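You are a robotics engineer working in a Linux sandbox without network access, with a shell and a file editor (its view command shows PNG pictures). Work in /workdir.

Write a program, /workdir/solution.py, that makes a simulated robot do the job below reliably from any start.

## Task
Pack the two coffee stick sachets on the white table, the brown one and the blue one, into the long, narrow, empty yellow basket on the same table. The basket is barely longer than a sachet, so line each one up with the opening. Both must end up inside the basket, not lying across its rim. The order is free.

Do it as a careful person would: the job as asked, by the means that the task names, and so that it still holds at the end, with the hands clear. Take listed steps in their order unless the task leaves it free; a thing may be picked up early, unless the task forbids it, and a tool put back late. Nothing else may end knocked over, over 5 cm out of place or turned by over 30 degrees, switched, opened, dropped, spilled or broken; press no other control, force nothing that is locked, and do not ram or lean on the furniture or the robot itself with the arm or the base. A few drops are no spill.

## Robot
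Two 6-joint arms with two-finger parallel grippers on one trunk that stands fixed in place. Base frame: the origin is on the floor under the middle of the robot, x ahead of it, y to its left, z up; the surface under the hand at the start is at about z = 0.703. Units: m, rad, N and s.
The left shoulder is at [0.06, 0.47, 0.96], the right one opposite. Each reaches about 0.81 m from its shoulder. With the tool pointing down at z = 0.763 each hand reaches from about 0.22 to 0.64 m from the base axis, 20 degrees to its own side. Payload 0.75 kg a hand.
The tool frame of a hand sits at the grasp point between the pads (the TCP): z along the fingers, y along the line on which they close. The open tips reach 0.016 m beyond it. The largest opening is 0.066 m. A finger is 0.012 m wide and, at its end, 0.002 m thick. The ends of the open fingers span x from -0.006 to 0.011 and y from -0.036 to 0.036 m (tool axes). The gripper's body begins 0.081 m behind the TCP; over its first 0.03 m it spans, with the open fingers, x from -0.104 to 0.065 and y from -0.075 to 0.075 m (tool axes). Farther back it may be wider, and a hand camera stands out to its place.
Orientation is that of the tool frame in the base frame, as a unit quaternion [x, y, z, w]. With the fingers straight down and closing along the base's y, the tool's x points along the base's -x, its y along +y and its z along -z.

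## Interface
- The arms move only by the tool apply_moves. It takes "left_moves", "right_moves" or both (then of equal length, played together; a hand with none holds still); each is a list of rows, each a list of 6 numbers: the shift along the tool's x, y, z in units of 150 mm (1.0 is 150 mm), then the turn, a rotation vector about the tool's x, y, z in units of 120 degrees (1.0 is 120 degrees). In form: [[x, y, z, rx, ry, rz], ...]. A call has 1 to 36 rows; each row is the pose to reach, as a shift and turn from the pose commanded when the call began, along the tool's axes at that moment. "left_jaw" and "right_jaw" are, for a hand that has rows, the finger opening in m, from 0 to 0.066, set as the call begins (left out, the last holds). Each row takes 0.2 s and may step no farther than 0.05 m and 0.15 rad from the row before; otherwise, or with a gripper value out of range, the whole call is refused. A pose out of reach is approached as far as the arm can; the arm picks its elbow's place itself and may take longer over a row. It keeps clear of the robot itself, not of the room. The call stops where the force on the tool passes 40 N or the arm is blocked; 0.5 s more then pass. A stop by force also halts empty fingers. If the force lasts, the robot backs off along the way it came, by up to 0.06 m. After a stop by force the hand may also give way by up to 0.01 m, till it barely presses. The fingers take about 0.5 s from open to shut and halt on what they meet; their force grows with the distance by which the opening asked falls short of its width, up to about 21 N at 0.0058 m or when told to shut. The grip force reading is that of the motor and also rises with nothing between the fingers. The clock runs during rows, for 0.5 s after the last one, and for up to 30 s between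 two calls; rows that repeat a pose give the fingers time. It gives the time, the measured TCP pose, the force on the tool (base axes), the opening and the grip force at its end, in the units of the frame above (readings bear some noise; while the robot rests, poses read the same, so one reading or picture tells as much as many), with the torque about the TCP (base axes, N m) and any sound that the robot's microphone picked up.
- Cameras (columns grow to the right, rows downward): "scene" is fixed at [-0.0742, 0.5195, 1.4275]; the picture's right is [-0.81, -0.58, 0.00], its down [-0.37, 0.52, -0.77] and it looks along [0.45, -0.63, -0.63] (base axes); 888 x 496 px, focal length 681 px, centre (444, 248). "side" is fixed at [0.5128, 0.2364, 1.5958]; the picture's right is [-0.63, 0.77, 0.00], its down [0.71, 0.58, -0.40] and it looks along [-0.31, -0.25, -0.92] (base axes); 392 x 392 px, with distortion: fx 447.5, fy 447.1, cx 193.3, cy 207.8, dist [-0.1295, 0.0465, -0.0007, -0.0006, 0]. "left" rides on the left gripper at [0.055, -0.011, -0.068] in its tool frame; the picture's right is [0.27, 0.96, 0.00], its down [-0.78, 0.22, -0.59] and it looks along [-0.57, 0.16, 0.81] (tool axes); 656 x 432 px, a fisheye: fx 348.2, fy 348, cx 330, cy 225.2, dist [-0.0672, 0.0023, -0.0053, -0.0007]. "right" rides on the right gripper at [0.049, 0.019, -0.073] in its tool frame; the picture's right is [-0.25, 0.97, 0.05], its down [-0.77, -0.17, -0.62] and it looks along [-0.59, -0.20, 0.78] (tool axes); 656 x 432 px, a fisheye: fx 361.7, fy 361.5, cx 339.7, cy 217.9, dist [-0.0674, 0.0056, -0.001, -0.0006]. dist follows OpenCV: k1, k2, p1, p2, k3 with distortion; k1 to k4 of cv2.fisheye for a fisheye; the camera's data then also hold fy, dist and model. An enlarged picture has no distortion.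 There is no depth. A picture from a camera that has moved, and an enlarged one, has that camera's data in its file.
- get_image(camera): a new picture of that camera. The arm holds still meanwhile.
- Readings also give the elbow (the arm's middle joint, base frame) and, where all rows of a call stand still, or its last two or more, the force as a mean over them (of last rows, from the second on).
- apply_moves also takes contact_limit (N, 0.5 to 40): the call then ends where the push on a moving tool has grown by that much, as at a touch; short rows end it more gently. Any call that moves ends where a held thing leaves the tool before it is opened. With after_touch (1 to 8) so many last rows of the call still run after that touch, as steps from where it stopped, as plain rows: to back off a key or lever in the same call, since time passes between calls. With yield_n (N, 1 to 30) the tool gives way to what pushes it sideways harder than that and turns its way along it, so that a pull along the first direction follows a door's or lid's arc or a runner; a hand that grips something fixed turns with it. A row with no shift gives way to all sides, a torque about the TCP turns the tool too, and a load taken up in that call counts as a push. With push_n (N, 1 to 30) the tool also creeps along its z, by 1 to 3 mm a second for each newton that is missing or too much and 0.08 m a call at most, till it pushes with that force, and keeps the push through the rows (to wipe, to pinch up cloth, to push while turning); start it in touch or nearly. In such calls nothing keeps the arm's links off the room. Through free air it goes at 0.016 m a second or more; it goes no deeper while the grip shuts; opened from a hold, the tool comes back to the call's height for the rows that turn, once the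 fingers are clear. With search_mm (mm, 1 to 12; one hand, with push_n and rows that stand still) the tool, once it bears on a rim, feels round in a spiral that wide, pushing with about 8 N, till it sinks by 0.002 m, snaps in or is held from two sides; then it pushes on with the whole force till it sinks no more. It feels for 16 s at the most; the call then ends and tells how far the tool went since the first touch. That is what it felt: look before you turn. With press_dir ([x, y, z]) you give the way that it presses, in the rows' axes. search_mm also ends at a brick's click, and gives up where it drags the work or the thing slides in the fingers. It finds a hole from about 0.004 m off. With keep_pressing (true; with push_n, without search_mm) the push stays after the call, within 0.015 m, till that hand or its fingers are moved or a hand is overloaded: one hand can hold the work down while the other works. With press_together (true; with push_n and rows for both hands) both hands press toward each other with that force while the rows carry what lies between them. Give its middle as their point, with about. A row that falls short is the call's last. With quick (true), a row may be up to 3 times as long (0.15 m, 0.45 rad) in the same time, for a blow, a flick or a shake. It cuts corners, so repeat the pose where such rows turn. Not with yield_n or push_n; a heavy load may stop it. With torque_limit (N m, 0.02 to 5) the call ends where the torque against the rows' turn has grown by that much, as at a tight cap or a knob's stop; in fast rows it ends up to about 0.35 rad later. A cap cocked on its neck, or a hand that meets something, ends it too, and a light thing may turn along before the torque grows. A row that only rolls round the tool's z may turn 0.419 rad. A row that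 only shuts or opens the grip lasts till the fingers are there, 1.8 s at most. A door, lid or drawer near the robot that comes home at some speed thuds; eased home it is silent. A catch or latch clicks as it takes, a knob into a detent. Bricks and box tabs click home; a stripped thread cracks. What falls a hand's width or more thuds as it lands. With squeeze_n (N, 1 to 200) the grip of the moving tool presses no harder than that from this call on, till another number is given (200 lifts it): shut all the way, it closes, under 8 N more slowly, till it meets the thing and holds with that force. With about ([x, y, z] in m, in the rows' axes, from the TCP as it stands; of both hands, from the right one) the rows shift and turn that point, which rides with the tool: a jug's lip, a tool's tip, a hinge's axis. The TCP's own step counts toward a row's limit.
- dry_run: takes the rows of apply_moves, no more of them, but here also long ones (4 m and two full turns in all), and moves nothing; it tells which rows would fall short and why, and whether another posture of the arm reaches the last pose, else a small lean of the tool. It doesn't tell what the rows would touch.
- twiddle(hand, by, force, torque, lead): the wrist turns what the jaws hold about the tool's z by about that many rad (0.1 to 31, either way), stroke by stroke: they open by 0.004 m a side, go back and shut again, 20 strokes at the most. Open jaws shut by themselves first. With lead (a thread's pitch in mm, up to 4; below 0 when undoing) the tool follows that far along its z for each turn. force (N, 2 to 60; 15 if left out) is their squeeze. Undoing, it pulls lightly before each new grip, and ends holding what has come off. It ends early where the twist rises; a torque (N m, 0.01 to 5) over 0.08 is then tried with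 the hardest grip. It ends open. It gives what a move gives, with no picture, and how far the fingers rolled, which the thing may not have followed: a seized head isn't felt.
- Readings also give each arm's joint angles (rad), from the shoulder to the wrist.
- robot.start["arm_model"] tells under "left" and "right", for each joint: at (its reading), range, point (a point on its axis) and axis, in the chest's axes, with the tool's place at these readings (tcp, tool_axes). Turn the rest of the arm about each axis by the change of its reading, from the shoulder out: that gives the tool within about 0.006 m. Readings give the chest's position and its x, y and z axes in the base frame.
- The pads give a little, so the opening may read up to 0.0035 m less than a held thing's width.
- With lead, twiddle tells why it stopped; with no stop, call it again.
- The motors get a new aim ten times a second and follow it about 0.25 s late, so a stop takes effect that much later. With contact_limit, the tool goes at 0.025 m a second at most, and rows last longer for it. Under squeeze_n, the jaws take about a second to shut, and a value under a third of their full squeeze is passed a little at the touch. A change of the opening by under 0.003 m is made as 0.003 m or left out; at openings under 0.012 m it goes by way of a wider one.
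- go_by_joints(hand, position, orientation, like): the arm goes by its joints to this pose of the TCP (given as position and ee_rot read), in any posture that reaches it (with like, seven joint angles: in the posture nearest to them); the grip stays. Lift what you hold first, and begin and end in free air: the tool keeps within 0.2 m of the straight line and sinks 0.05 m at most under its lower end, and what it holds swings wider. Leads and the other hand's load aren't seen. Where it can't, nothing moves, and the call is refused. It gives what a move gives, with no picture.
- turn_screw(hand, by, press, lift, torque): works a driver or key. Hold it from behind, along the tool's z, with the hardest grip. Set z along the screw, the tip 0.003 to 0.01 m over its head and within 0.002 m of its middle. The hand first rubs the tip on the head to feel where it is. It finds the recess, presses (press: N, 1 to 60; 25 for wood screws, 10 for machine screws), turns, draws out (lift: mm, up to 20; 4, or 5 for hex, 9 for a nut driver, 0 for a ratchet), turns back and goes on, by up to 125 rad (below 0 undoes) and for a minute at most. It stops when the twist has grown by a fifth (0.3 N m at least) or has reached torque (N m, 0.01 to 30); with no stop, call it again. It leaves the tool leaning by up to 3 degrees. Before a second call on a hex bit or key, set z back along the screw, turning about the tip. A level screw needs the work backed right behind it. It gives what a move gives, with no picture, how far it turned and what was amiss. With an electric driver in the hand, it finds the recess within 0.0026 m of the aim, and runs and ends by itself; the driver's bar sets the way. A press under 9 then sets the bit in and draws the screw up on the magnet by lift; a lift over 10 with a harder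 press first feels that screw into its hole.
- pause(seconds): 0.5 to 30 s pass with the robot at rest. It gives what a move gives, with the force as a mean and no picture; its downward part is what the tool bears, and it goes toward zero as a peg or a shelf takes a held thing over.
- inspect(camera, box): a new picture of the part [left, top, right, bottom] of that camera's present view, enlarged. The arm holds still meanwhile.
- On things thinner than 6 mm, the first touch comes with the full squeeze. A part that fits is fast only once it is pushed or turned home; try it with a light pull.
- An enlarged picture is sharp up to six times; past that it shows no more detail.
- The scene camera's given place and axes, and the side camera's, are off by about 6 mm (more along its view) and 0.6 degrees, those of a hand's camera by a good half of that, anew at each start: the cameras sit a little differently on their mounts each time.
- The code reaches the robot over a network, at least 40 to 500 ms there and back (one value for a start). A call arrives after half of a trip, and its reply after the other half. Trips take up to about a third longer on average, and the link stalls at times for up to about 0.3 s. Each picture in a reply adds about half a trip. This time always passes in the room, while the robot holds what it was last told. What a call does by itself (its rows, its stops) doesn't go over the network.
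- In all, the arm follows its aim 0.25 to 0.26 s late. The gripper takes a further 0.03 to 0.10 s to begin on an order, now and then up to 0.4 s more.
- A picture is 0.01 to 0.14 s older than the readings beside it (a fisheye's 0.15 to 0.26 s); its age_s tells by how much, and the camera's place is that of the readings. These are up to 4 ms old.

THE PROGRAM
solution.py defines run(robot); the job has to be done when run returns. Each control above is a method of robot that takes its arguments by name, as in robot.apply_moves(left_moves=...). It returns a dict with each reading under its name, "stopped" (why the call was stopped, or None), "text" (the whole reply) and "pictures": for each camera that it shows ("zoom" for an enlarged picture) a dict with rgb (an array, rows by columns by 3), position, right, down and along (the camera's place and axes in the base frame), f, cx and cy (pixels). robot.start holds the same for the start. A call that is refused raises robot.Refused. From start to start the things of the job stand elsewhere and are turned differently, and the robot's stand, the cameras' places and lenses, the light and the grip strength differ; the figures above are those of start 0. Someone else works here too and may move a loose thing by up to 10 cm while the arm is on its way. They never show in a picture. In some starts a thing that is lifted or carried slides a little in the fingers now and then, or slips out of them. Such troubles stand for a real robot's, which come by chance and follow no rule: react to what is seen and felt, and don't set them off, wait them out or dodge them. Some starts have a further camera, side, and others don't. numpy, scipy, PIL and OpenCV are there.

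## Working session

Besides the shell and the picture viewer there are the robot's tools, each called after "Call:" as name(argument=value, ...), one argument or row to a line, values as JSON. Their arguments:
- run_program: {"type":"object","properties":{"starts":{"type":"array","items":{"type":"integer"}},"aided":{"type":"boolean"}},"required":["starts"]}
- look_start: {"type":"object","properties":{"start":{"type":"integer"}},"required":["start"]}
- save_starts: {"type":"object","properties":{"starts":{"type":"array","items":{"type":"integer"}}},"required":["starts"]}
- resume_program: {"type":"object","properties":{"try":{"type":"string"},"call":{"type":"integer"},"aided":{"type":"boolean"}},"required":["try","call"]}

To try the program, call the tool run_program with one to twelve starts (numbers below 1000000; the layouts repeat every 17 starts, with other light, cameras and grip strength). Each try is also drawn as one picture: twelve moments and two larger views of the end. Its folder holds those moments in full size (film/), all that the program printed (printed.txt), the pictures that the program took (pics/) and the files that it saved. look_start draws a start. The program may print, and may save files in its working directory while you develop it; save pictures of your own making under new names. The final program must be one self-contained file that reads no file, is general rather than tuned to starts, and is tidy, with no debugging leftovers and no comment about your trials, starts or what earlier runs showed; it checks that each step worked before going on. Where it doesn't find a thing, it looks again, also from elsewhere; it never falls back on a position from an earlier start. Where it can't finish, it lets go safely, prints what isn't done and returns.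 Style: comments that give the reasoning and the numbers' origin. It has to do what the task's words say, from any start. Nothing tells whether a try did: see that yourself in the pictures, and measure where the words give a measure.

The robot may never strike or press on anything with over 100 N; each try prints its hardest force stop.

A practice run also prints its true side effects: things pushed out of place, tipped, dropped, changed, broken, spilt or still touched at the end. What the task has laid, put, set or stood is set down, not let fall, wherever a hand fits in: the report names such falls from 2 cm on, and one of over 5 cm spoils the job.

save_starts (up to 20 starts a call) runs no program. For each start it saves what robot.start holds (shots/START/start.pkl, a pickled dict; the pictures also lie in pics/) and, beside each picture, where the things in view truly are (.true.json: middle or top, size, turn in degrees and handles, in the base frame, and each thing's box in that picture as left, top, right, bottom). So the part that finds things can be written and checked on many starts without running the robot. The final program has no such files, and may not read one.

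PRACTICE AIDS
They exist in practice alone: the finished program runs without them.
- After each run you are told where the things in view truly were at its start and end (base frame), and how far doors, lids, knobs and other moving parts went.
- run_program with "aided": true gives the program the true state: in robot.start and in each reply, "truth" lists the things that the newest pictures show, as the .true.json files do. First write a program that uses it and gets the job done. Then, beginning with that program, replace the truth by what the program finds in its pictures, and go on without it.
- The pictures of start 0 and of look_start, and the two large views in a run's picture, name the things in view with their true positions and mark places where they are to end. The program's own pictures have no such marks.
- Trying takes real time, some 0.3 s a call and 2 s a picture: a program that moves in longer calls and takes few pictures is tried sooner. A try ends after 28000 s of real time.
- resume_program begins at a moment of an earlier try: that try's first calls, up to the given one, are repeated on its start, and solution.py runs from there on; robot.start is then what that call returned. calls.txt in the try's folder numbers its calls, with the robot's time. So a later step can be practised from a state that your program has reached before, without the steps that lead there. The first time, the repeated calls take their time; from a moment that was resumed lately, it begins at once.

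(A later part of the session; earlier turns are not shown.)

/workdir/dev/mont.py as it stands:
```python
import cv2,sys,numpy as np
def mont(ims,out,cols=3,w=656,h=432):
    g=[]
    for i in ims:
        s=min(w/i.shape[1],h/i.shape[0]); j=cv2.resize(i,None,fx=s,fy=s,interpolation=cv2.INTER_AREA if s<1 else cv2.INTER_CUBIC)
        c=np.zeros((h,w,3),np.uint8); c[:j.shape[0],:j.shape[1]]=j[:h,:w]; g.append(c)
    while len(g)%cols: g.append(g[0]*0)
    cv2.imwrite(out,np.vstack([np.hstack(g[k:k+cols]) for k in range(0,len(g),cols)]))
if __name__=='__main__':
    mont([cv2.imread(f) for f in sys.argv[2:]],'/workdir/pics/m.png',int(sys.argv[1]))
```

```bash
cd /workdir && sed -n 270,530p dev/vis.py; cat dev/dbg.py dev/rec.py dev/mk.sh
```

```text
        q = self.arm.q if path is None else path[-1]
        for _ in range(3):
            (read_p, read_R, _), (true_p, true_R) = self.arm.forward(q), self.hand(q)
            reading = read_p + p - true_p, R @ true_R.T @ read_R
            q = self.arm.inverse(*reading, q)
        return reading

    def camera(self, view, in_hand=False, errors=None):
        errors = self.values[view.slots] if errors is None else errors
        place, axes = self.mount_place + errors[:3], turn(errors[3:6]) @ self.mount_axes
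        if in_hand:
            return place, axes
        p, R = self.hand(view.q, errors)
        return p + R @ place, R @ axes

    def seen_from(self, view, thing):
        place, axes = self.camera(view, thing.in_hand)
        return (self.corners(thing) - place) @ axes

    def cover(self, view, thing):
        return view.cover(self.seen_from(view, thing))

    def on_level(self, view, mask, height=0.02):
        """x and y at which the rays through a region meet the level so high over the table."""
        place, axes = self.camera(view)
        rays = view.rays(np.argwhere(mask)[::3, ::-1]) @ axes.T
        reach = (self.table + height - place[2]) / np.minimum(rays[:, 2], -0.05)
        return (place + rays * reach[:, None])[:, :2].astype(np.float32)

    # -- the fit

    def misses(self, view, thing, rays, out):
        """How many pixels each edge point lies outside the outline, with the normal and the spot it is held to."""
        points = self.seen_from(view, thing)
        first, second, normals = outline(points)
        beyond = rays @ normals.T
        # A point may only belong to an edge that faces roughly its own way (within 53 degrees).
        edge = np.argmax(beyond - 10 * np.maximum(0.6 - out @ normals.T, 0), axis=1)
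        a, b = (np.linalg.norm(np.cross(points[end[edge]], rays), axis=1) for end in (first, second))
        blend, rows = np.zeros((len(rays), len(points))), np.arange(len(rays))
        blend[rows, first[edge]], blend[rows, second[edge]] = b / (a + b), a / (a + b)
        return beyond[rows, edge] * view.focal[0], normals[edge], blend

    def nudged_cameras(self, view, in_hand=False):
        errors = self.values[view.slots]
        return [self.camera(view, in_hand, errors + nudge) for nudge in 1e-5 * np.eye(len(errors))]

    def slopes(self, view, thing, rays, out, cameras=()):
        """The misses and their derivatives by the nudged cameras' unknowns and the thing's own."""
        miss, normals, blend = self.misses(view, thing, rays, out)
        own = self.values[thing.slots]
        place, axes = self.camera(view, thing.in_hand)
        spots = blend @ thing.shape(own)
        now = (spots - place) @ axes
        nudged = [(spots - p) @ R for p, R in cameras]
        nudged += [(blend @ thing.shape(own + nudge) - place) @ axes for nudge in 1e-5 * np.eye(len(own))]
        slopes = np.einsum("kij,ij->ik", now - np.array(nudged), normals / np.linalg.norm(now, axis=1)[:, None])
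        return miss, slopes * view.focal[0] / 1e-5

    def linearise(self, view, tolerance):
        """Set up a view's normal equations; points that miss by over the tolerance (px) hardly count."""
        cameras = {in_hand: self.nudged_cameras(view, in_hand) for in_hand in (False, True)}
        view.terms = []
        for thing, rays, out in view.sightings:
            miss, slopes = self.slopes(view, thing, rays, out, cameras[thing.in_hand])
            weight = 1 / (1 + (miss / tolerance) ** 2) ** 2 / 2.0 ** 2  # neighbours err together: 2 px each
            # Blur and sheen move a whole outline in or out by up to a pixel; that mean is taken out.
            mean = weight @ slopes / (weight.sum() + 1 / (1.0 if thing.kind in SACHETS else 0.5) ** 2)
            weighted = (slopes - mean).T * weight
            slots = np.r_[view.slots, thing.slots]
            view.terms.append((slots, weighted @ slopes, weighted @ miss, self.values[slots]))

    def equations(self):
        matrix, pull = np.diag(self.spread ** -2.0), (self.values - self.expected) / self.spread ** 2
        for view in self.views:
            for slots, block, slope, linearised_at in view.terms:
                matrix[np.ix_(slots, slots)] += block
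                pull[slots] += slope + block @ (self.values[slots] - linearised_at)
        return matrix, pull

    def solve(self):
        """Gauss-Newton steps with a narrowing tolerance. Old views keep their equations, to save time."""
        for tolerance in (40, 25, 15, 10, 6, 4, 3, 2.5, 2.5):
            self.linearise(self.views[-1], tolerance)
            for view in self.views[-5:-1]:
                self.linearise(view, min(tolerance, 6))
            self.values = self.values - np.linalg.solve(*self.equations())

    def has_moved(self, view, thing, rays, out):
        """Whether more than stray edge points lie outside the outline by over three times its uncertainty."""
        miss, slopes = self.slopes(view, thing, rays, out, self.nudged_cameras(view))
        slots = np.r_[view.slots, thing.slots]
        cov = np.linalg.solve(self.equations()[0], np.eye(len(self.values))[:, slots])[slots]
        doubt = np.sqrt(np.einsum("ij,jk,ik->i", slopes, cov, slopes))
        return (miss > 3 * doubt + 2).sum() > 3 + 0.04 * len(miss)

    def new_thing(self, view, kind, hidden, rays, out):
        """Place a thing from one view: fit it alone from four headings and keep the best cover of its region."""
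        mask = view.found[kind]
        (x, y), (a, b), angle = cv2.minAreaRect(self.on_level(view, mask, 0.045 if kind == "basket" else 0.02))
        yaw = (np.radians(angle) + (a > b) * np.pi / 2) % np.pi - np.pi / 2
        if kind == "plate":
            slots = self.unknowns([x, y], [0.05, 0.05])
            thing, heading = Thing(kind, np.r_[slots, self.radius_slot, self.table_slot], plate_shape), None
        elif kind == "basket":
            slots = self.unknowns([x, y, yaw], [0.05, 0.05, 0.5])
            thing, heading = Thing(kind, np.r_[slots, self.table_slot, self.length_slot], basket_shape), slots[2]
        else:
            # On the plate or the table a sachet lies low and nearly flat; at the basket it may not.
            loose = "basket" in view.found and (grow(mask, 4) & view.found["basket"]).sum() > 200
            height, spread = (0.03, [0.03, 0.5, 0.4, 0.2]) if loose else (0.015, [0.008, 0.5, 0.1, 0.12])
            slots = self.unknowns([x, y, self.table + height, yaw, 0, 0], [0.04, 0.04] + spread)
            thing, heading = Thing(kind, np.r_[slots, self.length_slot], sachet_shape), slots[3]
        level = np.r_[slots[:2], slots[slots == heading]]
        guess, results = self.values[slots], []
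        for eighth in range(1 if heading is None else 4):
            self.values[slots] = guess + (slots == heading) * eighth * np.pi / 4
            for tolerance in (60, 40, 30, 20, 15, 10, 10):
                miss, slopes = self.slopes(view, thing, rays, out)
                # Height and tilt stay as guessed until the outline is roughly in place.
                slopes = slopes[:, :len(slots)] * (np.isin(slots, level) | (tolerance < 30))
                weighted = slopes.T / (1 + (miss / tolerance) ** 2) ** 2
                damping = np.diag((tolerance / self.spread[slots]) ** 2)
                self.values[slots] -= np.linalg.solve(weighted @ slopes + damping, weighted @ miss)
            cover = self.cover(view, thing)
            results.append(((mask & ~cover).sum() + (cover & ~mask & ~hidden).sum() / 2, self.values[slots]))
        self.values[slots] = min(results, key=lambda result: result[0])[1]
        self.expected[level] = self.values[level]
        return thing

    def take(self, kind, pose):
        """Enter a sachet as held at about this pose in the tool frame.

        The fingers centre it and line it up, but it can slide and swing between them.
        """
        x, _, z, _, pitch, roll = pose[:6]
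        slots = self.unknowns([x, 0, z, 0, pitch, roll], [0.015, 0.001, 0.01, 0.04, 0.2, 0.08])
        self.things[kind] = Thing(kind, np.r_[slots, self.length_slot], sachet_shape, in_hand=True)
        self.held = kind

    def let_go(self):
        self.things.pop(self.held, None)
        self.held = None

    # -- finding things in a view

    @staticmethod
    def finger(side, opening, length):
        return Thing("finger", [], lambda _: finger_points(side, opening, (0, length)), in_hand=True)

    def sight_fingers(self, view):
        """The dark fingertips against a light ground tell how the camera truly sits on the hand."""
        dark = despeckle(view.dark)
        for side in (-1, 1):
            near = grow(self.cover(view, self.finger(side, view.opening, 0.015)), 30)  # 30 px are 8 mm there
            for part in blobs(dark & near, 200)[:1]:
                rays, out = view.edges(part, "finger", grow(~near, 4))
                view.sightings.append((self.finger(side, view.opening, 0.05), rays, out))

    def find_region(self, view, kind, mask, least, span):
        """Gather a thing's blobs, those at its known place and the large ones first, up to this span."""
        known = self.cover(view, self.things[kind]) if kind in self.things else np.zeros_like(mask)
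        ground = view.pale | np.any([view.masks[other] for other in view.masks if other != kind], 0)
        spots = np.zeros((0, 2), np.float32)
        for part in sorted(blobs(mask & ~view.blind, least), key=lambda part: -(part & known).sum()):
            own = self.on_level(view, part)
            if known[part].mean() < 0.3:
                # There are things of like colours on the shelf, on the floor and beside the table. So
                # away from its known place a blob must be in reach, on the table, and not in the dark.
                x, y = np.median(own, axis=0)
                if not (0.2 < x < 0.66 and -0.2 < y < 0.42) or view.tabletop[part].mean() < 0.5:
                    continue
                around = grow(filled(part), 6) & ~filled(part) & (view.blind | ~view.hidden)
                if (around & ground).sum() <= 0.45 * around.sum() or view.vivid[kind][part].mean() < 0.1:
                    continue
                # The first blob may look half as large again, as it does when it lies high and near.
                size = np.sort(cv2.minAreaRect(np.vstack([spots, own]))[1])
                if np.any(size > np.multiply(span, 1 if len(spots) else 1.6)):
                    continue
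            view.found[kind], spots = view.found.get(kind, False) | part, np.vstack([spots, own])

    def find_regions(self, view, sachets):
        hand = np.any([self.cover(view, self.finger(side, view.opening, 0.08)) for side in (-1, 1)], 0)
        view.hidden |= grow(hand, 7)
        # The spans are the things' sizes with room for their sides as seen at a slant.
        self.find_region(view, "basket", despeckle(view.masks["basket"] & ~hand), 600, (0.2, 0.24))
        self.find_region(view, "plate", despeckle(view.masks["plate"] & ~hand), 1500, (0.21, 0.22))
        for kind in sachets:
            mask = view.masks[kind] & ~hand
            if kind == self.held:
                mask &= grow(self.cover(view, self.things[kind]), 60)
            self.find_region(view, kind, mask, 25, (0.04, 0.15))

    def add(self, view, sachets=SACHETS, fingers=False):
        """Find the things in a new view, note which have moved, and fit everything again."""
        # Each view has a wobble of its own: the hand's error changes a little with posture and load.
        wobble = self.unknowns(np.zeros(6), [0.001] * 3 + [0.008] * 3)
        view.slots = np.r_[self.mount, self.offsets, wobble]
        self.views.append(view)
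        if fingers:
            self.sight_fingers(view)
            self.solve()
        self.find_regions(view, sachets)
        # Front to back: the held sachet, or the one that shows more, hides the edges of what follows.
        area = {kind: view.found[kind].sum() for kind in SACHETS if kind in view.found}
        order = sorted(area, key=lambda kind: (kind != self.held, -area[kind]))
        hidden = view.hidden
        for kind in order + [kind for kind in ("basket", "plate") if kind in view.found]:
            mask = view.found[kind] & ~hidden if kind == "plate" else view.found[kind]
            # Slivers, as of a sachet under the other one, give no pose.
            least = 0.35 * area[order[0]] if kind in area and not self.held else 0
            rays, out = view.edges(mask, kind, grow(hidden, 1)) if mask.sum() > max(least, 400) else ([], [])
            if len(rays) >= 20:
                if kind == self.held:
                    self.take(kind, self.values[self.things[kind].slots])
                elif kind not in self.things or self.has_moved(view, self.things[kind], rays, out):
                    self.things[kind] = self.new_thing(view, kind, hidden, rays, out)
                view.sightings.append((self.things[kind], rays, out))
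            hidden = hidden | grow(view.found[kind], 4)
        self.solve()
        for thing, rays, out in view.sightings:
            miss = self.misses(view, thing, rays, out)[0]
            if len(miss) and np.median(np.abs(miss)) < 2 and np.mean(miss > 5) < 0.1:
                view.fitted.add(thing.kind)

    def covered_share(self, kind, other):
        """How much of a sachet's outline shows the other one's colour, in the last few views."""
        shares = []
        for view in self.views[-4:]:
            cover = self.cover(view, self.things[kind]) & ~view.hidden
            if other in view.found and cover.any():
                shares.append(view.found[other][cover].mean())
        return np.median(shares) if shares else 0.0

    def cooker_side(self):
        """The line y = a * x + b at which the bare table ends right of the basket, as (a, b)."""
        base = self.pose("basket")[0]
        xs, ys = base[0] + np.arange(-0.14, 0.16, 0.01), base[1] - np.arange(0.04, 0.2, 0.002)
        grid = np.array([[x, y, self.table] for x in xs for y in ys])
        light = np.full(len(grid), -1.0)  # the brightest sight of each spot, so the hand's shadow drops out
        for view in self.views:
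            place, axes = self.camera(view)
            hidden = view.hidden | grow(view.masks["basket"] & view.vivid["basket"], 3)
            spots = view.pixels((grid - place) @ axes).T[::-1]
            light = np.maximum(light, ndimage.map_coordinates(np.where(hidden, -1, view.light), spots, order=0, cval=-1))
        foot = []
        for x, row in zip(xs, light.reshape(len(xs), -1)):
            dark = (row >= 0) & (row < 0.18)  # the cooker has a tenth of the table's light, shade a third
            foot += [(x, ys[k]) for k in range(1, len(ys) - 6) if row[k - 1] >= 0.18 and dark[k:k + 6].all()][:1]
        if len(foot) < 4:
            return 0.0, base[1] - BASKET[1] * self.length / 2 - 0.03  # not seen: take it to be close by
        x, y = np.transpose(foot)
        slope = np.clip(stats.theilslopes(y, x)[0], -0.15, 0.15)
        # The cooker's side begins a little above the table, so seen at a slant it looks 0.01 m too far.
        return slope, np.median(y - slope * x) + 0.01

_run=run; _add=Model.add; _go=Job.go; _grip=Arm.grip; _cg=Job.choose_grasp; _cb=Job.check_basket
LOG=open('dbg.txt','w'); REC=[None]
def say(*a): print(*a,file=LOG,flush=True)
def f(a,k=1e3,s='%.1f'): return ' '.join(s%x for x in np.ravel(a)*k)
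def draw(m,v):
    im=np.clip(v.image,0,255).astype(np.uint8)[...,::-1].copy()
    for th,rays,out in v.sightings:
        P=m.seen_from(v,th); a,b,_=outline(P)
        B=np.vstack([np.linspace(x,y,8) for x,y in zip(P[a],P[b])])
        cv2.polylines(im,[np.round(v.pixels(B)*16).astype(np.int32)],True,(255,0,255),1,cv2.LINE_AA,4)
        for p,e in zip(v.pixels(rays),m.misses(v,th,rays,out)[0]): cv2.circle(im,tuple(np.round(p).astype(int).tolist()),1,(0,255,0) if abs(e)<1.5 else (0,0,255),-1)
    cv2.putText(im,str(len(m.views)-1),(5,25),0,.9,(0,255,255),2)
    return im
import sys,time
def caller():
    fr=sys._getframe(2); n=[]
    while fr and fr.f_code.co_name not in('pack_one','run'): n.append(fr.f_code.co_name); fr=fr.f_back
    return '<'.join(x for x in n if x not in('look','look_at','cb'))[:24]
def add(m,v,*a,**k):
    old=dict(m.things); t=time.process_time(); _add(m,v,*a,**k); t=time.process_time()-t
    cv2.imwrite('v%02d.jpg'%(len(m.views)-1),draw(m,v))
    T=REC[0].log[-1][2].get('truth') or []
    o='V%d c%d %s fit=%s bad=%s new=%s'%(len(m.views)-1,len(REC[0].log)-1,caller(),','.join(sorted(k[:2] for k in v.fitted)),','.join(k[:2] for k in v.found if k not in v.fitted),','.join(k[:2] for k in old if old[k] is not m.things[k] and k!=m.held))
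    S=[t for t in T if t['name']=='coffee stick']; B=[t for t in T if t['name']=='yellow basket']
    if m.held:
        x=m.values[m.things[m.held].slots]; o+=' held '+f(x[:3])+' | '+f(x[3:6],1,'%.2f'); p,R=m.hand(v.q); b,ax=m.pose('basket'); ax=ax if ax[0,0]>0 else ax@turn(np.pi*UP)
        rel=(p+R@x[:3]-b)@ax; o+=' rel '+f(rel)
        if S and B:
            b=np.r_[B[0]['centre'][:2],B[0]['foot_top_z'][0]]; s=min(S,key=lambda s:np.linalg.norm((s['centre']-b)@ax-rel))
            o+=' true '+f((s['centre']-b)@ax)+' tilt %d dyaw %.0f'%(s['tilt'],(s['yaw']-B[0]['yaw'])%180-90)+' B '+f(b,1e3,'%.0f')+' t%d'%B[0]['tilt']
    else:
        for k in SACHETS:
            if k in v.fitted: x=m.values[m.things[k].slots]; o+=' %s '%k[:2]+f(x[:3]-m.table*UP,1e3,'%.0f')+' '+f(x[3:6],1,'%.2f')
        if S: o+=' true '+';'.join(f(np.array(s['centre'])-UP*REC[0].truth('yellow basket')[0]['foot_top_z'][0],1e3,'%.0f')+' t%d'%s['tilt'] for s in S)
    say(o)
def go(j,p,R,**k):
    try: _go(j,p,R,**k)
    finally:
        P,Q=j.model.hand(j.arm.q)
        if k.get('step',1)<0.009 or np.linalg.norm(P-p)>0.005: say('   go',caller(),'z',f(p[2]-j.model.table),'err',f(P-p),'rot',f(np.linalg.norm(turn_vector(Q@R.T))),'q',f(j.arm.q[[1,4,5]],1,'%.2f'),'w',f(j.arm.opening),'OUT' if 'out of reach' in REC[0].log[-1][2]['text'] else '')
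def grip(a,o,**k):
    _grip(a,o,**k)
    if o<0.06: say('   grip',f(o),'->',f(a.opening),REC[0].log[-1][2]['left_grasp_force'])
def cg(j,k):
    t=time.process_time(); g=_cg(j,k); say('GRASP',k,f(g[0],1,'%.2f'),g[1:],'cpu %.1f'%(time.process_time()-t),'L',f(j.model.length),'wall',f(j.model.pose('basket')[0][1]-np.polyval(j.cooker,j.model.pose('basket')[0][0]))); return g
def cb(j):
    _cb(j); say('PACKED',j.packed)
Model.add=add; Job.go=go; Arm.grip=grip; Job.choose_grasp=cg; Job.check_basket=cb
def sinit(s,msg): Exception.__init__(s,msg); say('SETBACK',msg)
Setback.__init__=sinit
def run(robot):
    r=REC[0]=Rec(robot)
    try: _run(r)
    finally: r.save()

import pickle
DBG=[]
np.set_printoptions(precision=4, suppress=True, linewidth=200)
class Rec:
    def __init__(s,robot):
        s.r=robot; s.start=robot.start; s.Refused=robot.Refused; s.log=[('start',{},robot.start)]
    def __getattr__(s,n):
        def f(**k):
            r=getattr(s.r,n)(**k); s.log.append((n,k,r)); return r
        return f
    def save(s):
        pickle.dump(s.log,open('log.pkl','wb')); pickle.dump(DBG,open('dbg.pkl','wb'))
    def truth(s,name):
        for n,k,r in s.log[::-1]:
            t=[t for t in r.get('truth',[]) if t['name']==name]
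            if t: return t
cd /workdir/dev
if [ "$1" = final ]; then cat arm.py vis.py job.py > ../solution.py; else cat arm.py vis.py job.py rec.py dbg.py $1 > ../solution.py; fi
python -m py_compile ../solution.py; rm -rf ../__pycache__
```

```bash
cd /workdir && ls runs/009_start1; head -c 9000 runs/009_start1/dbg.txt
```

```text
calls.txt
dbg.pkl
dbg.txt
film
film.png
log.pkl
pics
printed.txt
solution.py
v00.jpg
v01.jpg
v02.jpg
v03.jpg
v04.jpg
v05.jpg
v06.jpg
v07.jpg
v08.jpg
v09.jpg
v10.jpg
v11.jpg
v12.jpg
v13.jpg
v14.jpg
v15.jpg
v16.jpg
v17.jpg
v18.jpg
v19.jpg
v20.jpg
v21.jpg
v22.jpg
v23.jpg
v24.jpg
v25.jpg
v26.jpg
v27.jpg
v28.jpg
v29.jpg
v30.jpg
v31.jpg
v32.jpg
v33.jpg
v34.jpg
v35.jpg
v36.jpg
v37.jpg
v38.jpg
v39.jpg
v40.jpg
v41.jpg
v42.jpg
v43.jpg
v44.jpg
v45.jpg
v46.jpg
v47.jpg
v48.jpg
v49.jpg
v50.jpg
v51.jpg
v52.jpg
v53.jpg
v54.jpg
v55.jpg
v56.jpg
v57.jpg
V0 c7 survey fit=ba,bl,br,pl bad= new= br 424 234 24 0.16 0.00 0.00 bl 432 179 26 0.16 -0.00 -0.01 true 420 222 20 t6;427 168 20 t6
V1 c10 study fit=ba,bl,br,fi,pl bad= new= br 423 227 20 0.15 0.00 0.05 bl 432 173 20 0.15 -0.01 -0.07 true 420 222 20 t6;427 168 20 t6
   grip 20.0 -> 20.4 0.0
V2 c12 study fit=ba,bl,br,fi,pl bad= new= br 423 227 19 0.15 0.01 0.05 bl 432 174 20 0.14 -0.01 -0.08 true 420 222 20 t6;427 168 20 t6
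V3 c16 study fit=ba,bl,br,pl bad= new= br 425 226 20 0.14 0.01 0.05 bl 433 173 20 0.13 0.00 -0.08 true 420 222 20 t6;427 168 20 t6
V4 c19 study fit=ba,bl,br,pl bad= new= br 427 226 20 0.13 0.00 0.05 bl 435 172 20 0.13 -0.00 -0.09 true 420 222 20 t6;427 168 20 t6
GRASP brown 0.99 0.13 -0.00 (0.01, 0.15, 0.0) cpu 0.1 L 123.9 wall 70.0
   grip 33.1 -> 33.0 0.2
V5 c24 pick fit=ba,bl,br,pl bad= new= br 427 226 20 0.12 0.00 0.09 bl 434 172 20 0.12 -0.00 -0.08 true 420 222 20 t6;427 168 20 t6
   go creep<pick z 49.0 err 2.4 -1.9 1.7 rot 12.6 q 0.64 0.76 -2.14 w 33.0 
   go creep<pick z 49.0 err -1.9 2.1 -0.4 rot 16.8 q 0.64 0.77 -2.15 w 33.0 
   go creep<pick z 49.0 err -0.2 -0.5 -0.3 rot 7.1 q 0.64 0.76 -2.13 w 33.0 
V6 c28 pick fit=ba,br,pl bad=bl new= br 427 226 20 0.12 0.01 0.10 true 420 222 20 t6;427 168 20 t6
   go pick z 32.9 err 1.8 1.0 0.8 rot 7.7 q 0.68 0.73 -2.12 w 33.0 
   grip 0.0 -> 21.0 6.6
   grip 0.0 -> 21.0 6.8
   go pick z 49.7 err -2.1 -0.5 -1.2 rot 8.2 q 0.65 0.77 -2.14 w 21.0 
V7 c35 place fit=ba,bl,br,pl bad= new= held -6.6 0.6 14.1 | 0.02 -0.21 0.03 rel 23.1 -0.4 101.1 true 21.2 -0.5 100.0 tilt 18 dyaw -3 B 375 10 701 t0
   go place z 102.4 err 0.7 0.8 -1.4 rot 8.0 q 0.65 0.43 -1.43 w 21.0 
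   go place z 86.9 err 0.4 0.4 1.6 rot 2.2 q 0.67 0.39 -1.39 w 21.0 
   go place z 84.4 err 0.6 0.8 -1.4 rot 6.5 q 0.68 0.39 -1.34 w 21.0 
V8 c39 look_while_inserting<pla fit=ba,br,pl bad= new= held -5.5 1.5 16.9 | 0.03 -0.25 0.05 rel 0.6 -1.2 66.9 true -3.0 0.5 68.0 tilt 26 dyaw -5 B 375 10 701 t0
   go creep<place z 85.6 err 0.4 1.0 0.1 rot 1.3 q 0.67 0.40 -1.15 w 21.0 
V9 c41 look_while_inserting<pla fit=ba,br,pl bad= new= held -6.0 0.8 15.5 | 0.03 -0.26 0.05 rel -0.8 1.9 70.8 true -2.6 2.5 71.0 tilt 28 dyaw -4 B 374 10 701 t0
   go place z 52.2 err 0.2 0.4 0.4 rot 1.3 q 0.79 0.40 -1.57 w 21.0 
V10 c43 place fit=ba,br bad= new= held -5.7 1.3 15.0 | 0.04 -0.32 0.01 rel 1.0 -18.0 37.9 true -1.8 -16.9 38.0 tilt 24 dyaw -1 B 374 10 701 t0
   grip 28.1 -> 27.9 0.1
V11 c49 check_basket fit=ba,bl,br,pl bad= new= br 390 -0 4 0.23 0.12 0.02 bl 436 172 20 0.11 0.00 -0.09 true 376 -4 8 t0;427 168 20 t6
PACKED ['brown']
V12 c51 survey fit=ba,bl,pl bad= new= bl 436 172 20 0.12 0.00 -0.09 true 376 -4 8 t0;427 168 20 t6
V13 c54 study fit=ba,bl,pl bad= new= bl 436 172 20 0.12 0.00 -0.09 true 376 -4 8 t0;427 168 20 t6
V14 c57 study fit=ba,bl,pl bad= new= bl 436 172 20 0.12 0.00 -0.09 true 376 -4 8 t0;427 168 20 t6
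GRASP blue 0.99 0.12 -0.00 (0.01, 0.15, 0.0) cpu 0.1 L 124.0 wall 66.5
   grip 33.1 -> 33.2 0.0
V15 c62 pick fit=ba,bl,pl bad= new= bl 436 172 20 0.12 0.00 -0.09 true 376 -4 8 t0;427 168 20 t6
   go creep<pick z 49.3 err -0.2 -1.1 -0.8 rot 5.9 q 0.67 0.64 -2.23 w 33.2 
   go creep<pick z 49.3 err -0.4 1.0 -1.2 rot 5.7 q 0.67 0.65 -2.23 w 33.2 
   go creep<pick z 49.3 err 2.1 -2.2 3.4 rot 13.8 q 0.66 0.64 -2.22 w 33.2 
V16 c66 pick fit=ba,bl,pl bad= new= bl 436 172 20 0.12 -0.00 -0.09 true 376 -4 8 t0;427 168 20 t6
   go creep<pick z 49.2 err -2.0 1.0 -1.9 rot 4.1 q 0.67 0.63 -2.23 w 33.2 
   go creep<pick z 49.2 err -1.4 1.4 -1.4 rot 11.5 q 0.67 0.65 -2.23 w 33.2 
   go creep<pick z 49.2 err -1.2 1.5 -0.9 rot 11.0 q 0.67 0.65 -2.23 w 33.2 
V17 c70 pick fit=ba,bl,pl bad= new= bl 436 172 20 0.12 -0.00 -0.09 true 376 -4 8 t0;427 168 20 t6
   go creep<pick z 49.2 err 0.5 -0.9 0.8 rot 4.3 q 0.66 0.64 -2.24 w 33.2 
   go creep<pick z 49.2 err 1.8 -1.4 1.1 rot 10.9 q 0.66 0.63 -2.23 w 33.2 
   go creep<pick z 49.2 err 0.5 0.7 -0.9 rot 3.4 q 0.67 0.63 -2.23 w 33.2 
V18 c74 pick fit=ba,bl,pl bad= new= bl 436 172 20 0.12 -0.00 -0.09 true 376 -4 8 t0;427 168 20 t6
   go pick z 33.3 err -2.1 1.0 0.4 rot 7.0 q 0.70 0.60 -2.23 w 33.2 
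   grip 0.0 -> 21.0 6.8
   grip 0.0 -> 21.0 6.8
   go pick z 49.5 err 0.6 0.3 0.1 rot 10.2 q 0.66 0.65 -2.22 w 21.0 
V19 c81 place fit=ba,pl bad=bl new= held -4.1 0.4 12.5 | 0.01 -0.16 0.04 rel 21.9 -0.3 103.5 true 22.2 -0.6 102.0 tilt 21 dyaw -4 B 374 10 701 t0
SETBACK no clear sight of the blue sachet
V20 c84  fit=ba,bl,pl bad= new= held -3.5 0.2 13.9 | 0.02 -0.19 -0.00 rel -10.6 32.5 144.2 true -10.7 33.2 145.0 tilt 9 dyaw -10 B 374 10 701 t0
V21 c86 place fit=ba,pl bad=bl new= held -4.1 0.4 12.0 | 0.01 -0.15 0.06 rel 19.5 -0.3 106.5 true 20.2 -0.3 104.0 tilt 22 dyaw -4 B 374 10 701 t0
SETBACK no clear sight of the blue sachet
V22 c89  fit=ba,bl,pl bad= new= held -3.5 0.2 13.8 | 0.02 -0.19 0.01 rel -12.0 33.3 148.4 true -12.7 33.5 149.0 tilt 9 dyaw -10 B 374 10 701 t0
V23 c91 place fit=ba,pl bad=bl new= held -3.8 0.3 12.4 | 0.01 -0.16 0.02 rel 19.3 -0.8 101.7 true 19.1 -1.1 99.0 tilt 23 dyaw -4 B 374 10 701 t0
SETBACK no clear sight of the blue sachet
V24 c94  fit=ba,bl,pl bad= new= held -3.6 0.2 14.0 | 0.02 -0.19 -0.01 rel -12.8 31.7 148.3 true -13.9 32.7 149.0 tilt 9 dyaw -10 B 374 10 701 t0
V25 c96 place fit=ba,pl bad=bl new= held -3.9 0.3 12.3 | 0.01 -0.16 0.03 rel 19.0 2.3 103.5 true 18.6 2.0 102.0 tilt 23 dyaw -4 B 374 10 701 t0
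SETBACK no clear sight of the blue sachet
V26 c99  fit=ba,bl,pl bad= new= held -3.3 0.2 13.7 | 0.01 -0.19 0.00 rel -11.8 31.7 147.6 true -12.9 32.5 148.0 tilt 9 dyaw -10 B 374 10 701 t0
V27 c101 place fit=ba,bl,pl bad= new= held -3.8 0.3 13.0 | 0.01 -0.17 0.01 rel 21.1 0.3 102.5 true 20.4 0.7 100.0 tilt 20 dyaw -3 B 374 10 701 t0
   go place z 99.3 err 2.0 0.6 0.5 rot 7.5 q 0.75 0.81 -1.62 w 21.0 
   go place z 86.6 err -0.3 -1.6 -0.0 rot 5.5 q 0.77 0.78 -1.59 w 21.0 
   go place z 81.3 err -0.5 -0.5 -0.5 rot 6.5 q 0.77 0.76 -1.56 w 21.0 
V28 c105 look_while_inserting<pla fit=ba bad=pl,bl new= held -2.8 0.4 13.6 | 0.02 -0.20 0.01 rel -1.0 -0.3 66.4 true -3.1 -0.5 65.0 tilt 16 dyaw -2 B 374 10 701 t0
SETBACK no clear sight of the blue sachet
V29 c109  fit=ba,bl,pl bad= new= held -3.6 0.3 14.1 | 0.01 -0.19 0.01 rel -13.2 32.1 148.7 true -13.9 32.7 149.0 tilt 9 dyaw -10 B 373 10 701 t0
V30 c111 place fit=ba,bl,pl bad= new= held -3.9 0.3 13.5 | 0.01 -0.18 0.01 rel 18.3 1.5 97.1 true 17.4 1.2 97.0 tilt 17 dyaw -2 B 373 10 701 t0
   go place z 100.7 err 1.3 -1.5 0.9 rot 3.7 q 0.68 0.57 -1.57 w 21.0 
   go place z 86.3 err 0.7 0.1 0.7 rot 6.1 q 0.70 0.55 -1.52 w 21.0 
   go place z 82.7 err 1.2 1.3 -0.9 rot 3.3 q 0.70 0.53 -1.49 w 21.0 
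V31 c115 look_while_inserting<pla fit=ba bad=pl,bl new= held -3.0 0.7 13.7 | 0.02 -0.20 0.01 rel -0.0 0.3 69.0 true -1.0 0.2 68.0 tilt 23 dyaw -4 B 373 10 701 t0
SETBACK no clear sight of the blue sachet
V32 c119  fit=ba,bl,pl bad= new= held -3.6 0.3 14.0 | 0.01 -0.19 0.00 rel -12.9 30.4 146.6 true -14.2 30.7 147.0 tilt 8 dyaw -10 B 373 10 701 t0
V33 c121 place fit=ba,pl bad=bl new= held -3.8 0.3 12.3 | 0.01 -0.16 0.01 rel 21.6 0.8 103.3 true 21.4 0.6 102.0 tilt 23 dyaw -4 B 373 10 701 t0
SETBACK no clear sight of the blue sachet
V34 c124  fit=ba,bl,pl bad= new= held -3.5 0.3 14.1 | 0.01 -0.20 -0.01 rel -13.0 31.9 149.2 true -13.9 32.7 150.0 tilt 9 dyaw -10 B 373 10 701 t0
V35 c126 place fit=ba,bl,pl bad= new= held -3.7 0.3 12.9 | 0.01 -0.17 0.00 rel 20.6 1.0 103.2 true 20.4 0.7 102.0 tilt 23 dyaw -4 B 373 10 701 t0
   go place z 99.2 err 1.0 0.6 -0.4 rot 4.3 q 0.74 0.80 -1.62 w 21.0 
   go place z 86.5 err -0.4 -0.7 -1.0 rot 2.5 q 0.76 0.76 -1.59 w 21.0 
   go place z 81.2 err 0.7 -0.4 0.6 rot 2.9 q 0.76 0.75 -1.57 w 21.0 
V36 c130 look_while_inserting<pla fit=ba bad=pl,bl new= held -2.7 0.5 13.8 | 0.01 -0.20 0.01 rel -0.3 -0.4 68.3 true -2.1 -0.7 68.0 tilt 17 dyaw -2 B 373 10 701 t0
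SETBACK no clear sight of the blue sachet
V37 c134  fit=ba,bl,pl bad= new= held -3.5 0.3 13.7 | 0.01 -0.19 -0.01 rel -12.9 30.9 150.5 true -14.1 31.7 151.0 tilt 9 dyaw -10 B 373 10 701 t0
V38 c136 place fit=ba,bl,pl bad= new= held -3.8 0.2 13.5 | 0.01 -0.18 0.01 rel 20.6 1.6 97.8 true 19.4 0.9 98.0 tilt 17 dyaw -2 B 373 10 701 t0
   go place z 99.8 err -0.6 -0.6 -0.2 rot 3.5 q 0.74 0.80 -1.61 w 21.0 
   go place z 87.1 err -0.2 0.9 0.1 rot 6.1 q 0.76 0.77 -1.59 w 21.0 
   go place z 81.8 err 0.7 0.5 -1.2 rot 5.7 q 0.77 0.76 -1.54 w 21.0 
V39 c140 look_while_inserting<pla fit=ba bad=pl,bl new= held -2.8 0.4 13.4 | 0.01 -0.19 0.01 rel -0.4 -0.0 68.0 true -2.0 0.3 67.0 tilt 17 dyaw -2 B 373 10 701 t0
SETBACK no clear sight of the blue sachet
V40 c144  fit=ba,bl,pl bad= new= held -3.6 0.3 14.1 | 0.01 -0.20 -0.01 rel -12.4 30.3 149.9 true -13.2 30.5 151.0 tilt 9 dyaw -10 B 373 10 701 t0
V41 c146 place fit=ba,bl,pl bad= new= held -3.5 0.2 13.5 | 0.01 -0.18 -0.00 rel 21.0 2.1 98.3 true 19.6 1.9 98.0 tilt 17 dyaw -2 B 373 10 701 t0
   go place z 99.8 err -0.1 0.1 -0.6 rot 4.2 q 0.74 0.80 -1.60 w 21.0 
   go place z 87.1 err -0.0 0.4 -0.1 rot 2.9 q 0.76 0.77 -1.58
```

```bash
cd /workdir && python dev/mont.py 2 runs/009_start1/v{07,09,10,19,20,28}.jpg
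```

```text
(no output)
```

View /workdir/pics/m.png

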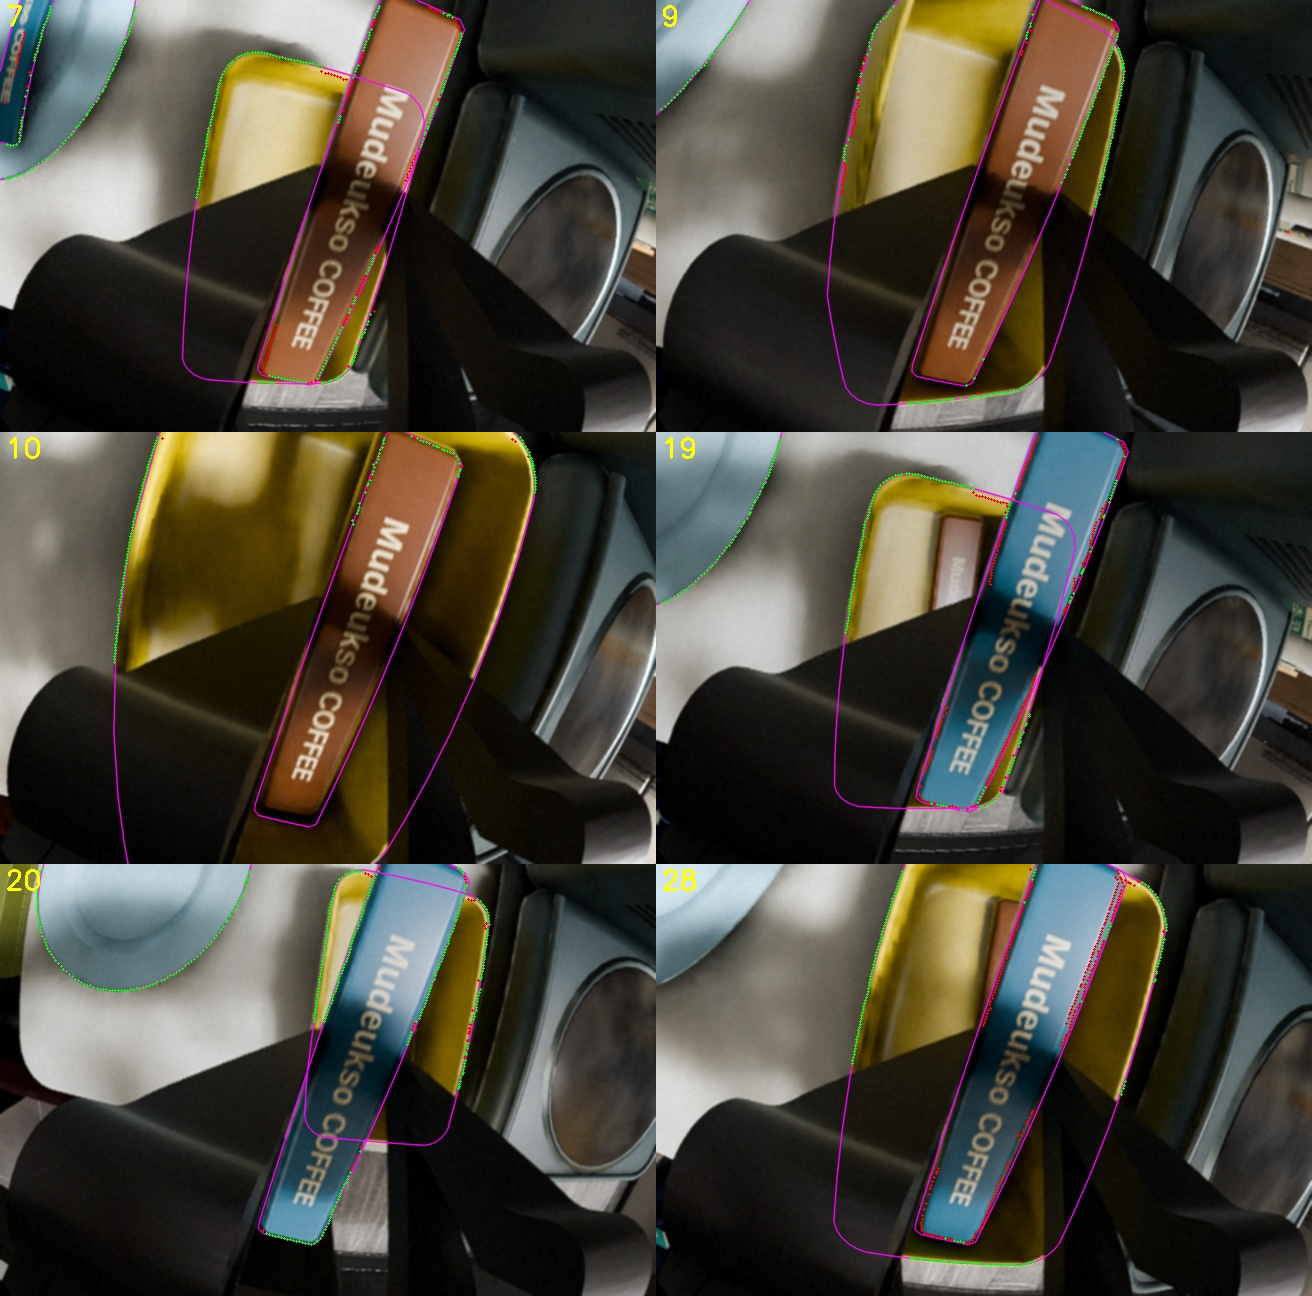

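```bash
cd /workdir && head -n 60 runs/009_start8/dbg.txt | grep -v 'creep<pick' | cut -c1-200; python - <<'E'
import pickle
L=pickle.load(open('runs/009_start1/log.pkl','rb'))
for t in L[35][2]['truth']:
    if t['name'] in('coffee stick','yellow basket'): print(t)
E
```

```text
V0 c7 survey fit=ba,bl,br,pl bad= new= br 448 150 25 -0.15 0.01 0.01 bl 439 95 24 -0.15 -0.02 -0.01 true 445 155 19 t6;438 101 19 t6
V1 c10 study fit=ba,bl,br,fi,pl bad= new= br 442 148 19 -0.11 0.00 0.06 bl 434 94 20 -0.12 -0.00 -0.04 true 445 155 19 t6;438 101 19 t6
   grip 20.0 -> 20.1 0.0
V2 c12 study fit=ba,bl,br,fi,pl bad= new= br 442 148 19 -0.12 0.00 0.09 bl 434 94 20 -0.13 0.00 -0.05 true 445 155 19 t6;438 101 19 t6
V3 c16 study fit=ba,bl,br,pl bad= new= br 442 148 21 -0.14 -0.01 0.17 bl 433 94 20 -0.14 0.01 -0.06 true 445 155 19 t6;438 101 19 t6
V4 c19 study fit=ba,bl,br,pl bad= new= br 442 147 20 -0.13 -0.01 0.17 bl 435 93 20 -0.13 0.00 -0.05 true 445 155 19 t6;438 101 19 t6
GRASP brown 0.99 -0.13 0.01 (0.01, 0.15, 0.0) cpu 0.1 L 119.5 wall 86.8
   grip 32.3 -> 31.9 0.1
V5 c24 pick fit=ba,bl,br,pl bad= new= br 443 148 20 -0.12 -0.01 0.18 bl 435 93 20 -0.13 0.01 -0.05 true 445 155 19 t6;438 101 19 t6
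V6 c27 pick fit=ba,bl,br,pl bad= new= br 443 148 20 -0.12 -0.01 0.18 bl 436 94 20 -0.12 0.01 -0.05 true 445 155 19 t6;438 101 19 t6
   go pick z 33.7 err -1.8 2.2 -0.6 rot 3.6 q 0.82 0.91 -2.33 w 31.9 
   grip 0.0 -> 20.5 6.9
   grip 0.0 -> 20.5 6.9
   go pick z 47.0 err -0.8 -0.0 -0.3 rot 5.2 q 0.79 0.93 -2.34 w 20.5 
V7 c34 place fit=ba,bl,br,pl bad= new= held -3.3 0.2 9.9 | 0.00 -0.17 -0.04 rel 23.4 0.1 96.4 true 23.1 0.2 95.0 tilt 21 dyaw -4 B 435 -47 709 t0
   go place z 94.3 err -1.3 1.7 -5.0 rot 13.1 q 0.98 0.86 -1.95 w 20.5 
   go place z 80.6 err 0.0 0.7 -0.2 rot 1.7 q 0.99 0.82 -1.94 w 20.5 
   go place z 76.3 err -0.2 -0.6 1.1 rot 5.5 q 0.98 0.81 -1.90 w 20.5 
V8 c38 look_while_inserting<pla fit=ba,pl bad=br new= held -2.2 0.3 8.3 | 0.01 -0.26 -0.06 rel -0.7 -0.4 69.3 true -1.1 -0.9 66.0 tilt 22 dyaw -3 B 435 -47 709 t0
SETBACK no clear sight of the brown sachet
V9 c42  fit=ba,bl,br,pl bad= new= held -3.4 0.1 11.0 | 0.01 -0.19 -0.03 rel -13.1 30.2 150.4 true -15.6 30.3 149.0 tilt 9 dyaw -4 B 435 -47 709 t0
V10 c44 place fit=ba,bl,pl bad=br new= held -3.3 0.2 10.0 | 0.00 -0.18 -0.06 rel 19.1 0.8 99.0 true 19.1 0.5 97.0 tilt 22 dyaw -3 B 435 -47 709 t0
SETBACK no clear sight of the brown sachet
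V11 c47  fit=ba,bl,br,pl bad= new= held -3.5 0.2 11.0 | 0.01 -0.19 -0.04 rel -13.6 31.2 149.7 true -15.5 31.4 149.0 tilt 9 dyaw -4 B 435 -47 709 t0
V12 c49 place fit=ba,bl,br,pl bad= new= held -3.3 0.3 10.1 | 0.00 -0.18 -0.04 rel 17.9 0.8 98.2 true 18.1 0.5 96.0 tilt 22 dyaw -3 B 435 -47 709 t0
   go place z 94.7 err 1.2 -0.3 0.1 rot 6.2 q 0.97 0.85 -1.94 w 20.5 
   go place z 80.9 err -0.2 -0.9 1.1 rot 4.7 q 0.99 0.82 -1.93 w 20.5 
   go place z 76.7 err -1.3 0.9 -2.1 rot 7.4 q 0.99 0.81 -1.90 w 20.5 
V13 c53 look_while_inserting<pla fit=ba,br,pl bad= new= held -3.1 1.1 12.7 | 0.00 -0.22 -0.03 rel -0.8 -0.3 61.6 true -2.0 0.2 62.0 tilt 21 dyaw -3 B 434 -47 709 t0
   go place z 57.1 err 1.7 -0.7 1.0 rot 5.4 q 1.05 0.81 -1.86 w 20.5 
   go place z 45.0 err 1.3 0.4 1.2 rot 6.1 q 1.13 0.92 -2.00 w 20.5 
V14 c56 place fit=ba,br,pl bad= new= held -2.8 0.6 14.3 | 0.02 -0.27 -0.04 rel 2.3 -12.5 32.1 true 1.1 -11.1 34.0 tilt 18 dyaw -1 B 434 -47 709 t0
   grip 27.3 -> 27.6 0.0
V15 c62 check_basket fit=ba,bl,br,pl bad= new= br 434 -64 8 0.22 0.04 -0.04 bl 436 94 20 -0.13 -0.00 -0.10 true 436 -57 8 t0;438 101 19 t6
PACKED ['brown']
V16 c64 survey fit=ba,bl,pl bad= new= bl 435 94 20 -0.12 -0.00 -0.10 true 436 -57 8 t0;438 101 19 t6
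V17 c67 study fit=ba,bl,pl bad= new= bl 435 94 20 -0.12 -0.00 -0.10 true 436 -57 8 t0;438 101 19 t6
V18 c70 study fit=ba,bl,pl bad= new= bl 435 94 20 -0.13 -0.00 -0.10 true 436 -57 8 t0;438 101 19 t6
GRASP blue 0.99 -0.12 0.00 (0.01, 0.15, 0.0) cpu 0.1 L 119.7 wall 64.0
   grip 32.3 -> 33.2 0.1
V19 c75 pick fit=ba,bl,pl bad= new= bl 435 94 20 -0.13 -0.00 -0.10 true 436 -57 8 t0;438 101 19 t6
V20 c77 pick fit=ba,bl,pl bad= new= bl 435 94 20 -0.13 -0.00 -0.10 true 436 -57 8 t0;438 101 19 t6
   go pick z 33.1 err -1.5 -0.3 -1.1 rot 0.9 q 0.82 0.73 -2.49 w 33.2 
   grip 0.0 -> 20.5 5.5
   grip 0.0 -> 20.5 5.1
   go pick z 47.7 err -0.2 0.6 -2.0 rot 10.9 q 0.79 0.77 -2.49 w 20.5 
V21 c84 place fit=ba,bl bad=pl new= held -5.2 0.3 9.9 | 0.00 -0.16 -0.01 rel 22.5 0.6 97.0 true 24.1 0.0 95.0 tilt 23 dyaw -4 B 434 -47 709 t0
   go place z 95.1 err -1.5 1.0 0.4 rot 5.8 q 0.94 0.77 -1.99 w 20.5 
   go place z 80.8 err -1.3 0.1 -0.4 rot 6.5 q 0.96 0.75 -1.97 w 20.5 
   go place z 77.1 err -0.4 0.7 -3.5 rot 3.0 q 0.96 0.72 -1.95 w 20.5 
V22 c88 look_while_inserting<pla fit=ba,bl bad=pl new= held -4.6 0.3 10.5 | 0.01 -0.18 -0.02 rel -0.7 0.6 63.0 true 0.0 0.0 61.0 tilt 22 dyaw -4 B 434 -47 709 t0
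   go place z 55.7 err -1.0 2.9 -2.4 rot 4.7 q 1.03 0.74 -1.93 w 20.5 
   go place z 43.9 err -0.9 2.4 -2.2 rot 10.9 q 1.12 0.86 -2.06 w 20.5 
V23 c91 place fit=ba bad=pl,bl new= held -3.9 0.8 14.0 | 0.02 -0.25 -0.04 rel 2.3 -12.4 27.7 true 0.0 -12.0 29.0 tilt 18 dyaw -1 B 434 -47 709 t0
SETBACK no clear sight of the blue sachet
V24 c95  fit=ba,bl,pl bad= new= held -5.0 -0.1 10.0 | 0.01 -0.17 -0.02 rel -19.0 33.5 148.2 true -18.5 31.6 146.0 tilt 8 dyaw -5 B 433 -46 709 t0
   go travel<place z 109.3 err 2.0 -2.0 4.2 rot 8.0 q 0.95 0.84 -2.03 w 20.5 
{'name': 'coffee stick', 'centre': [0.396, 0.013, 0.801], 'size': [0.023, 0.126, 0.008], 'yaw': 96.0, 'tilt': 18, 'foot_top_z': [0.781, 0.821]}
{'name': 'yellow basket', 'centre': [0.375, 0.01, 0.733], 'size': [0.136, 0.079, 0.063], 'yaw': -171.0, 'tilt': 0, 'foot_top_z': [0.701, 0.764]}
{'name': 'coffee stick', 'centre': [0.427, 0.168, 0.721], 'size': [0.023, 0.126, 0.008], 'yaw': 96.0, 'tilt': 6, 'foot_top_z': [0.715, 0.727]}
```

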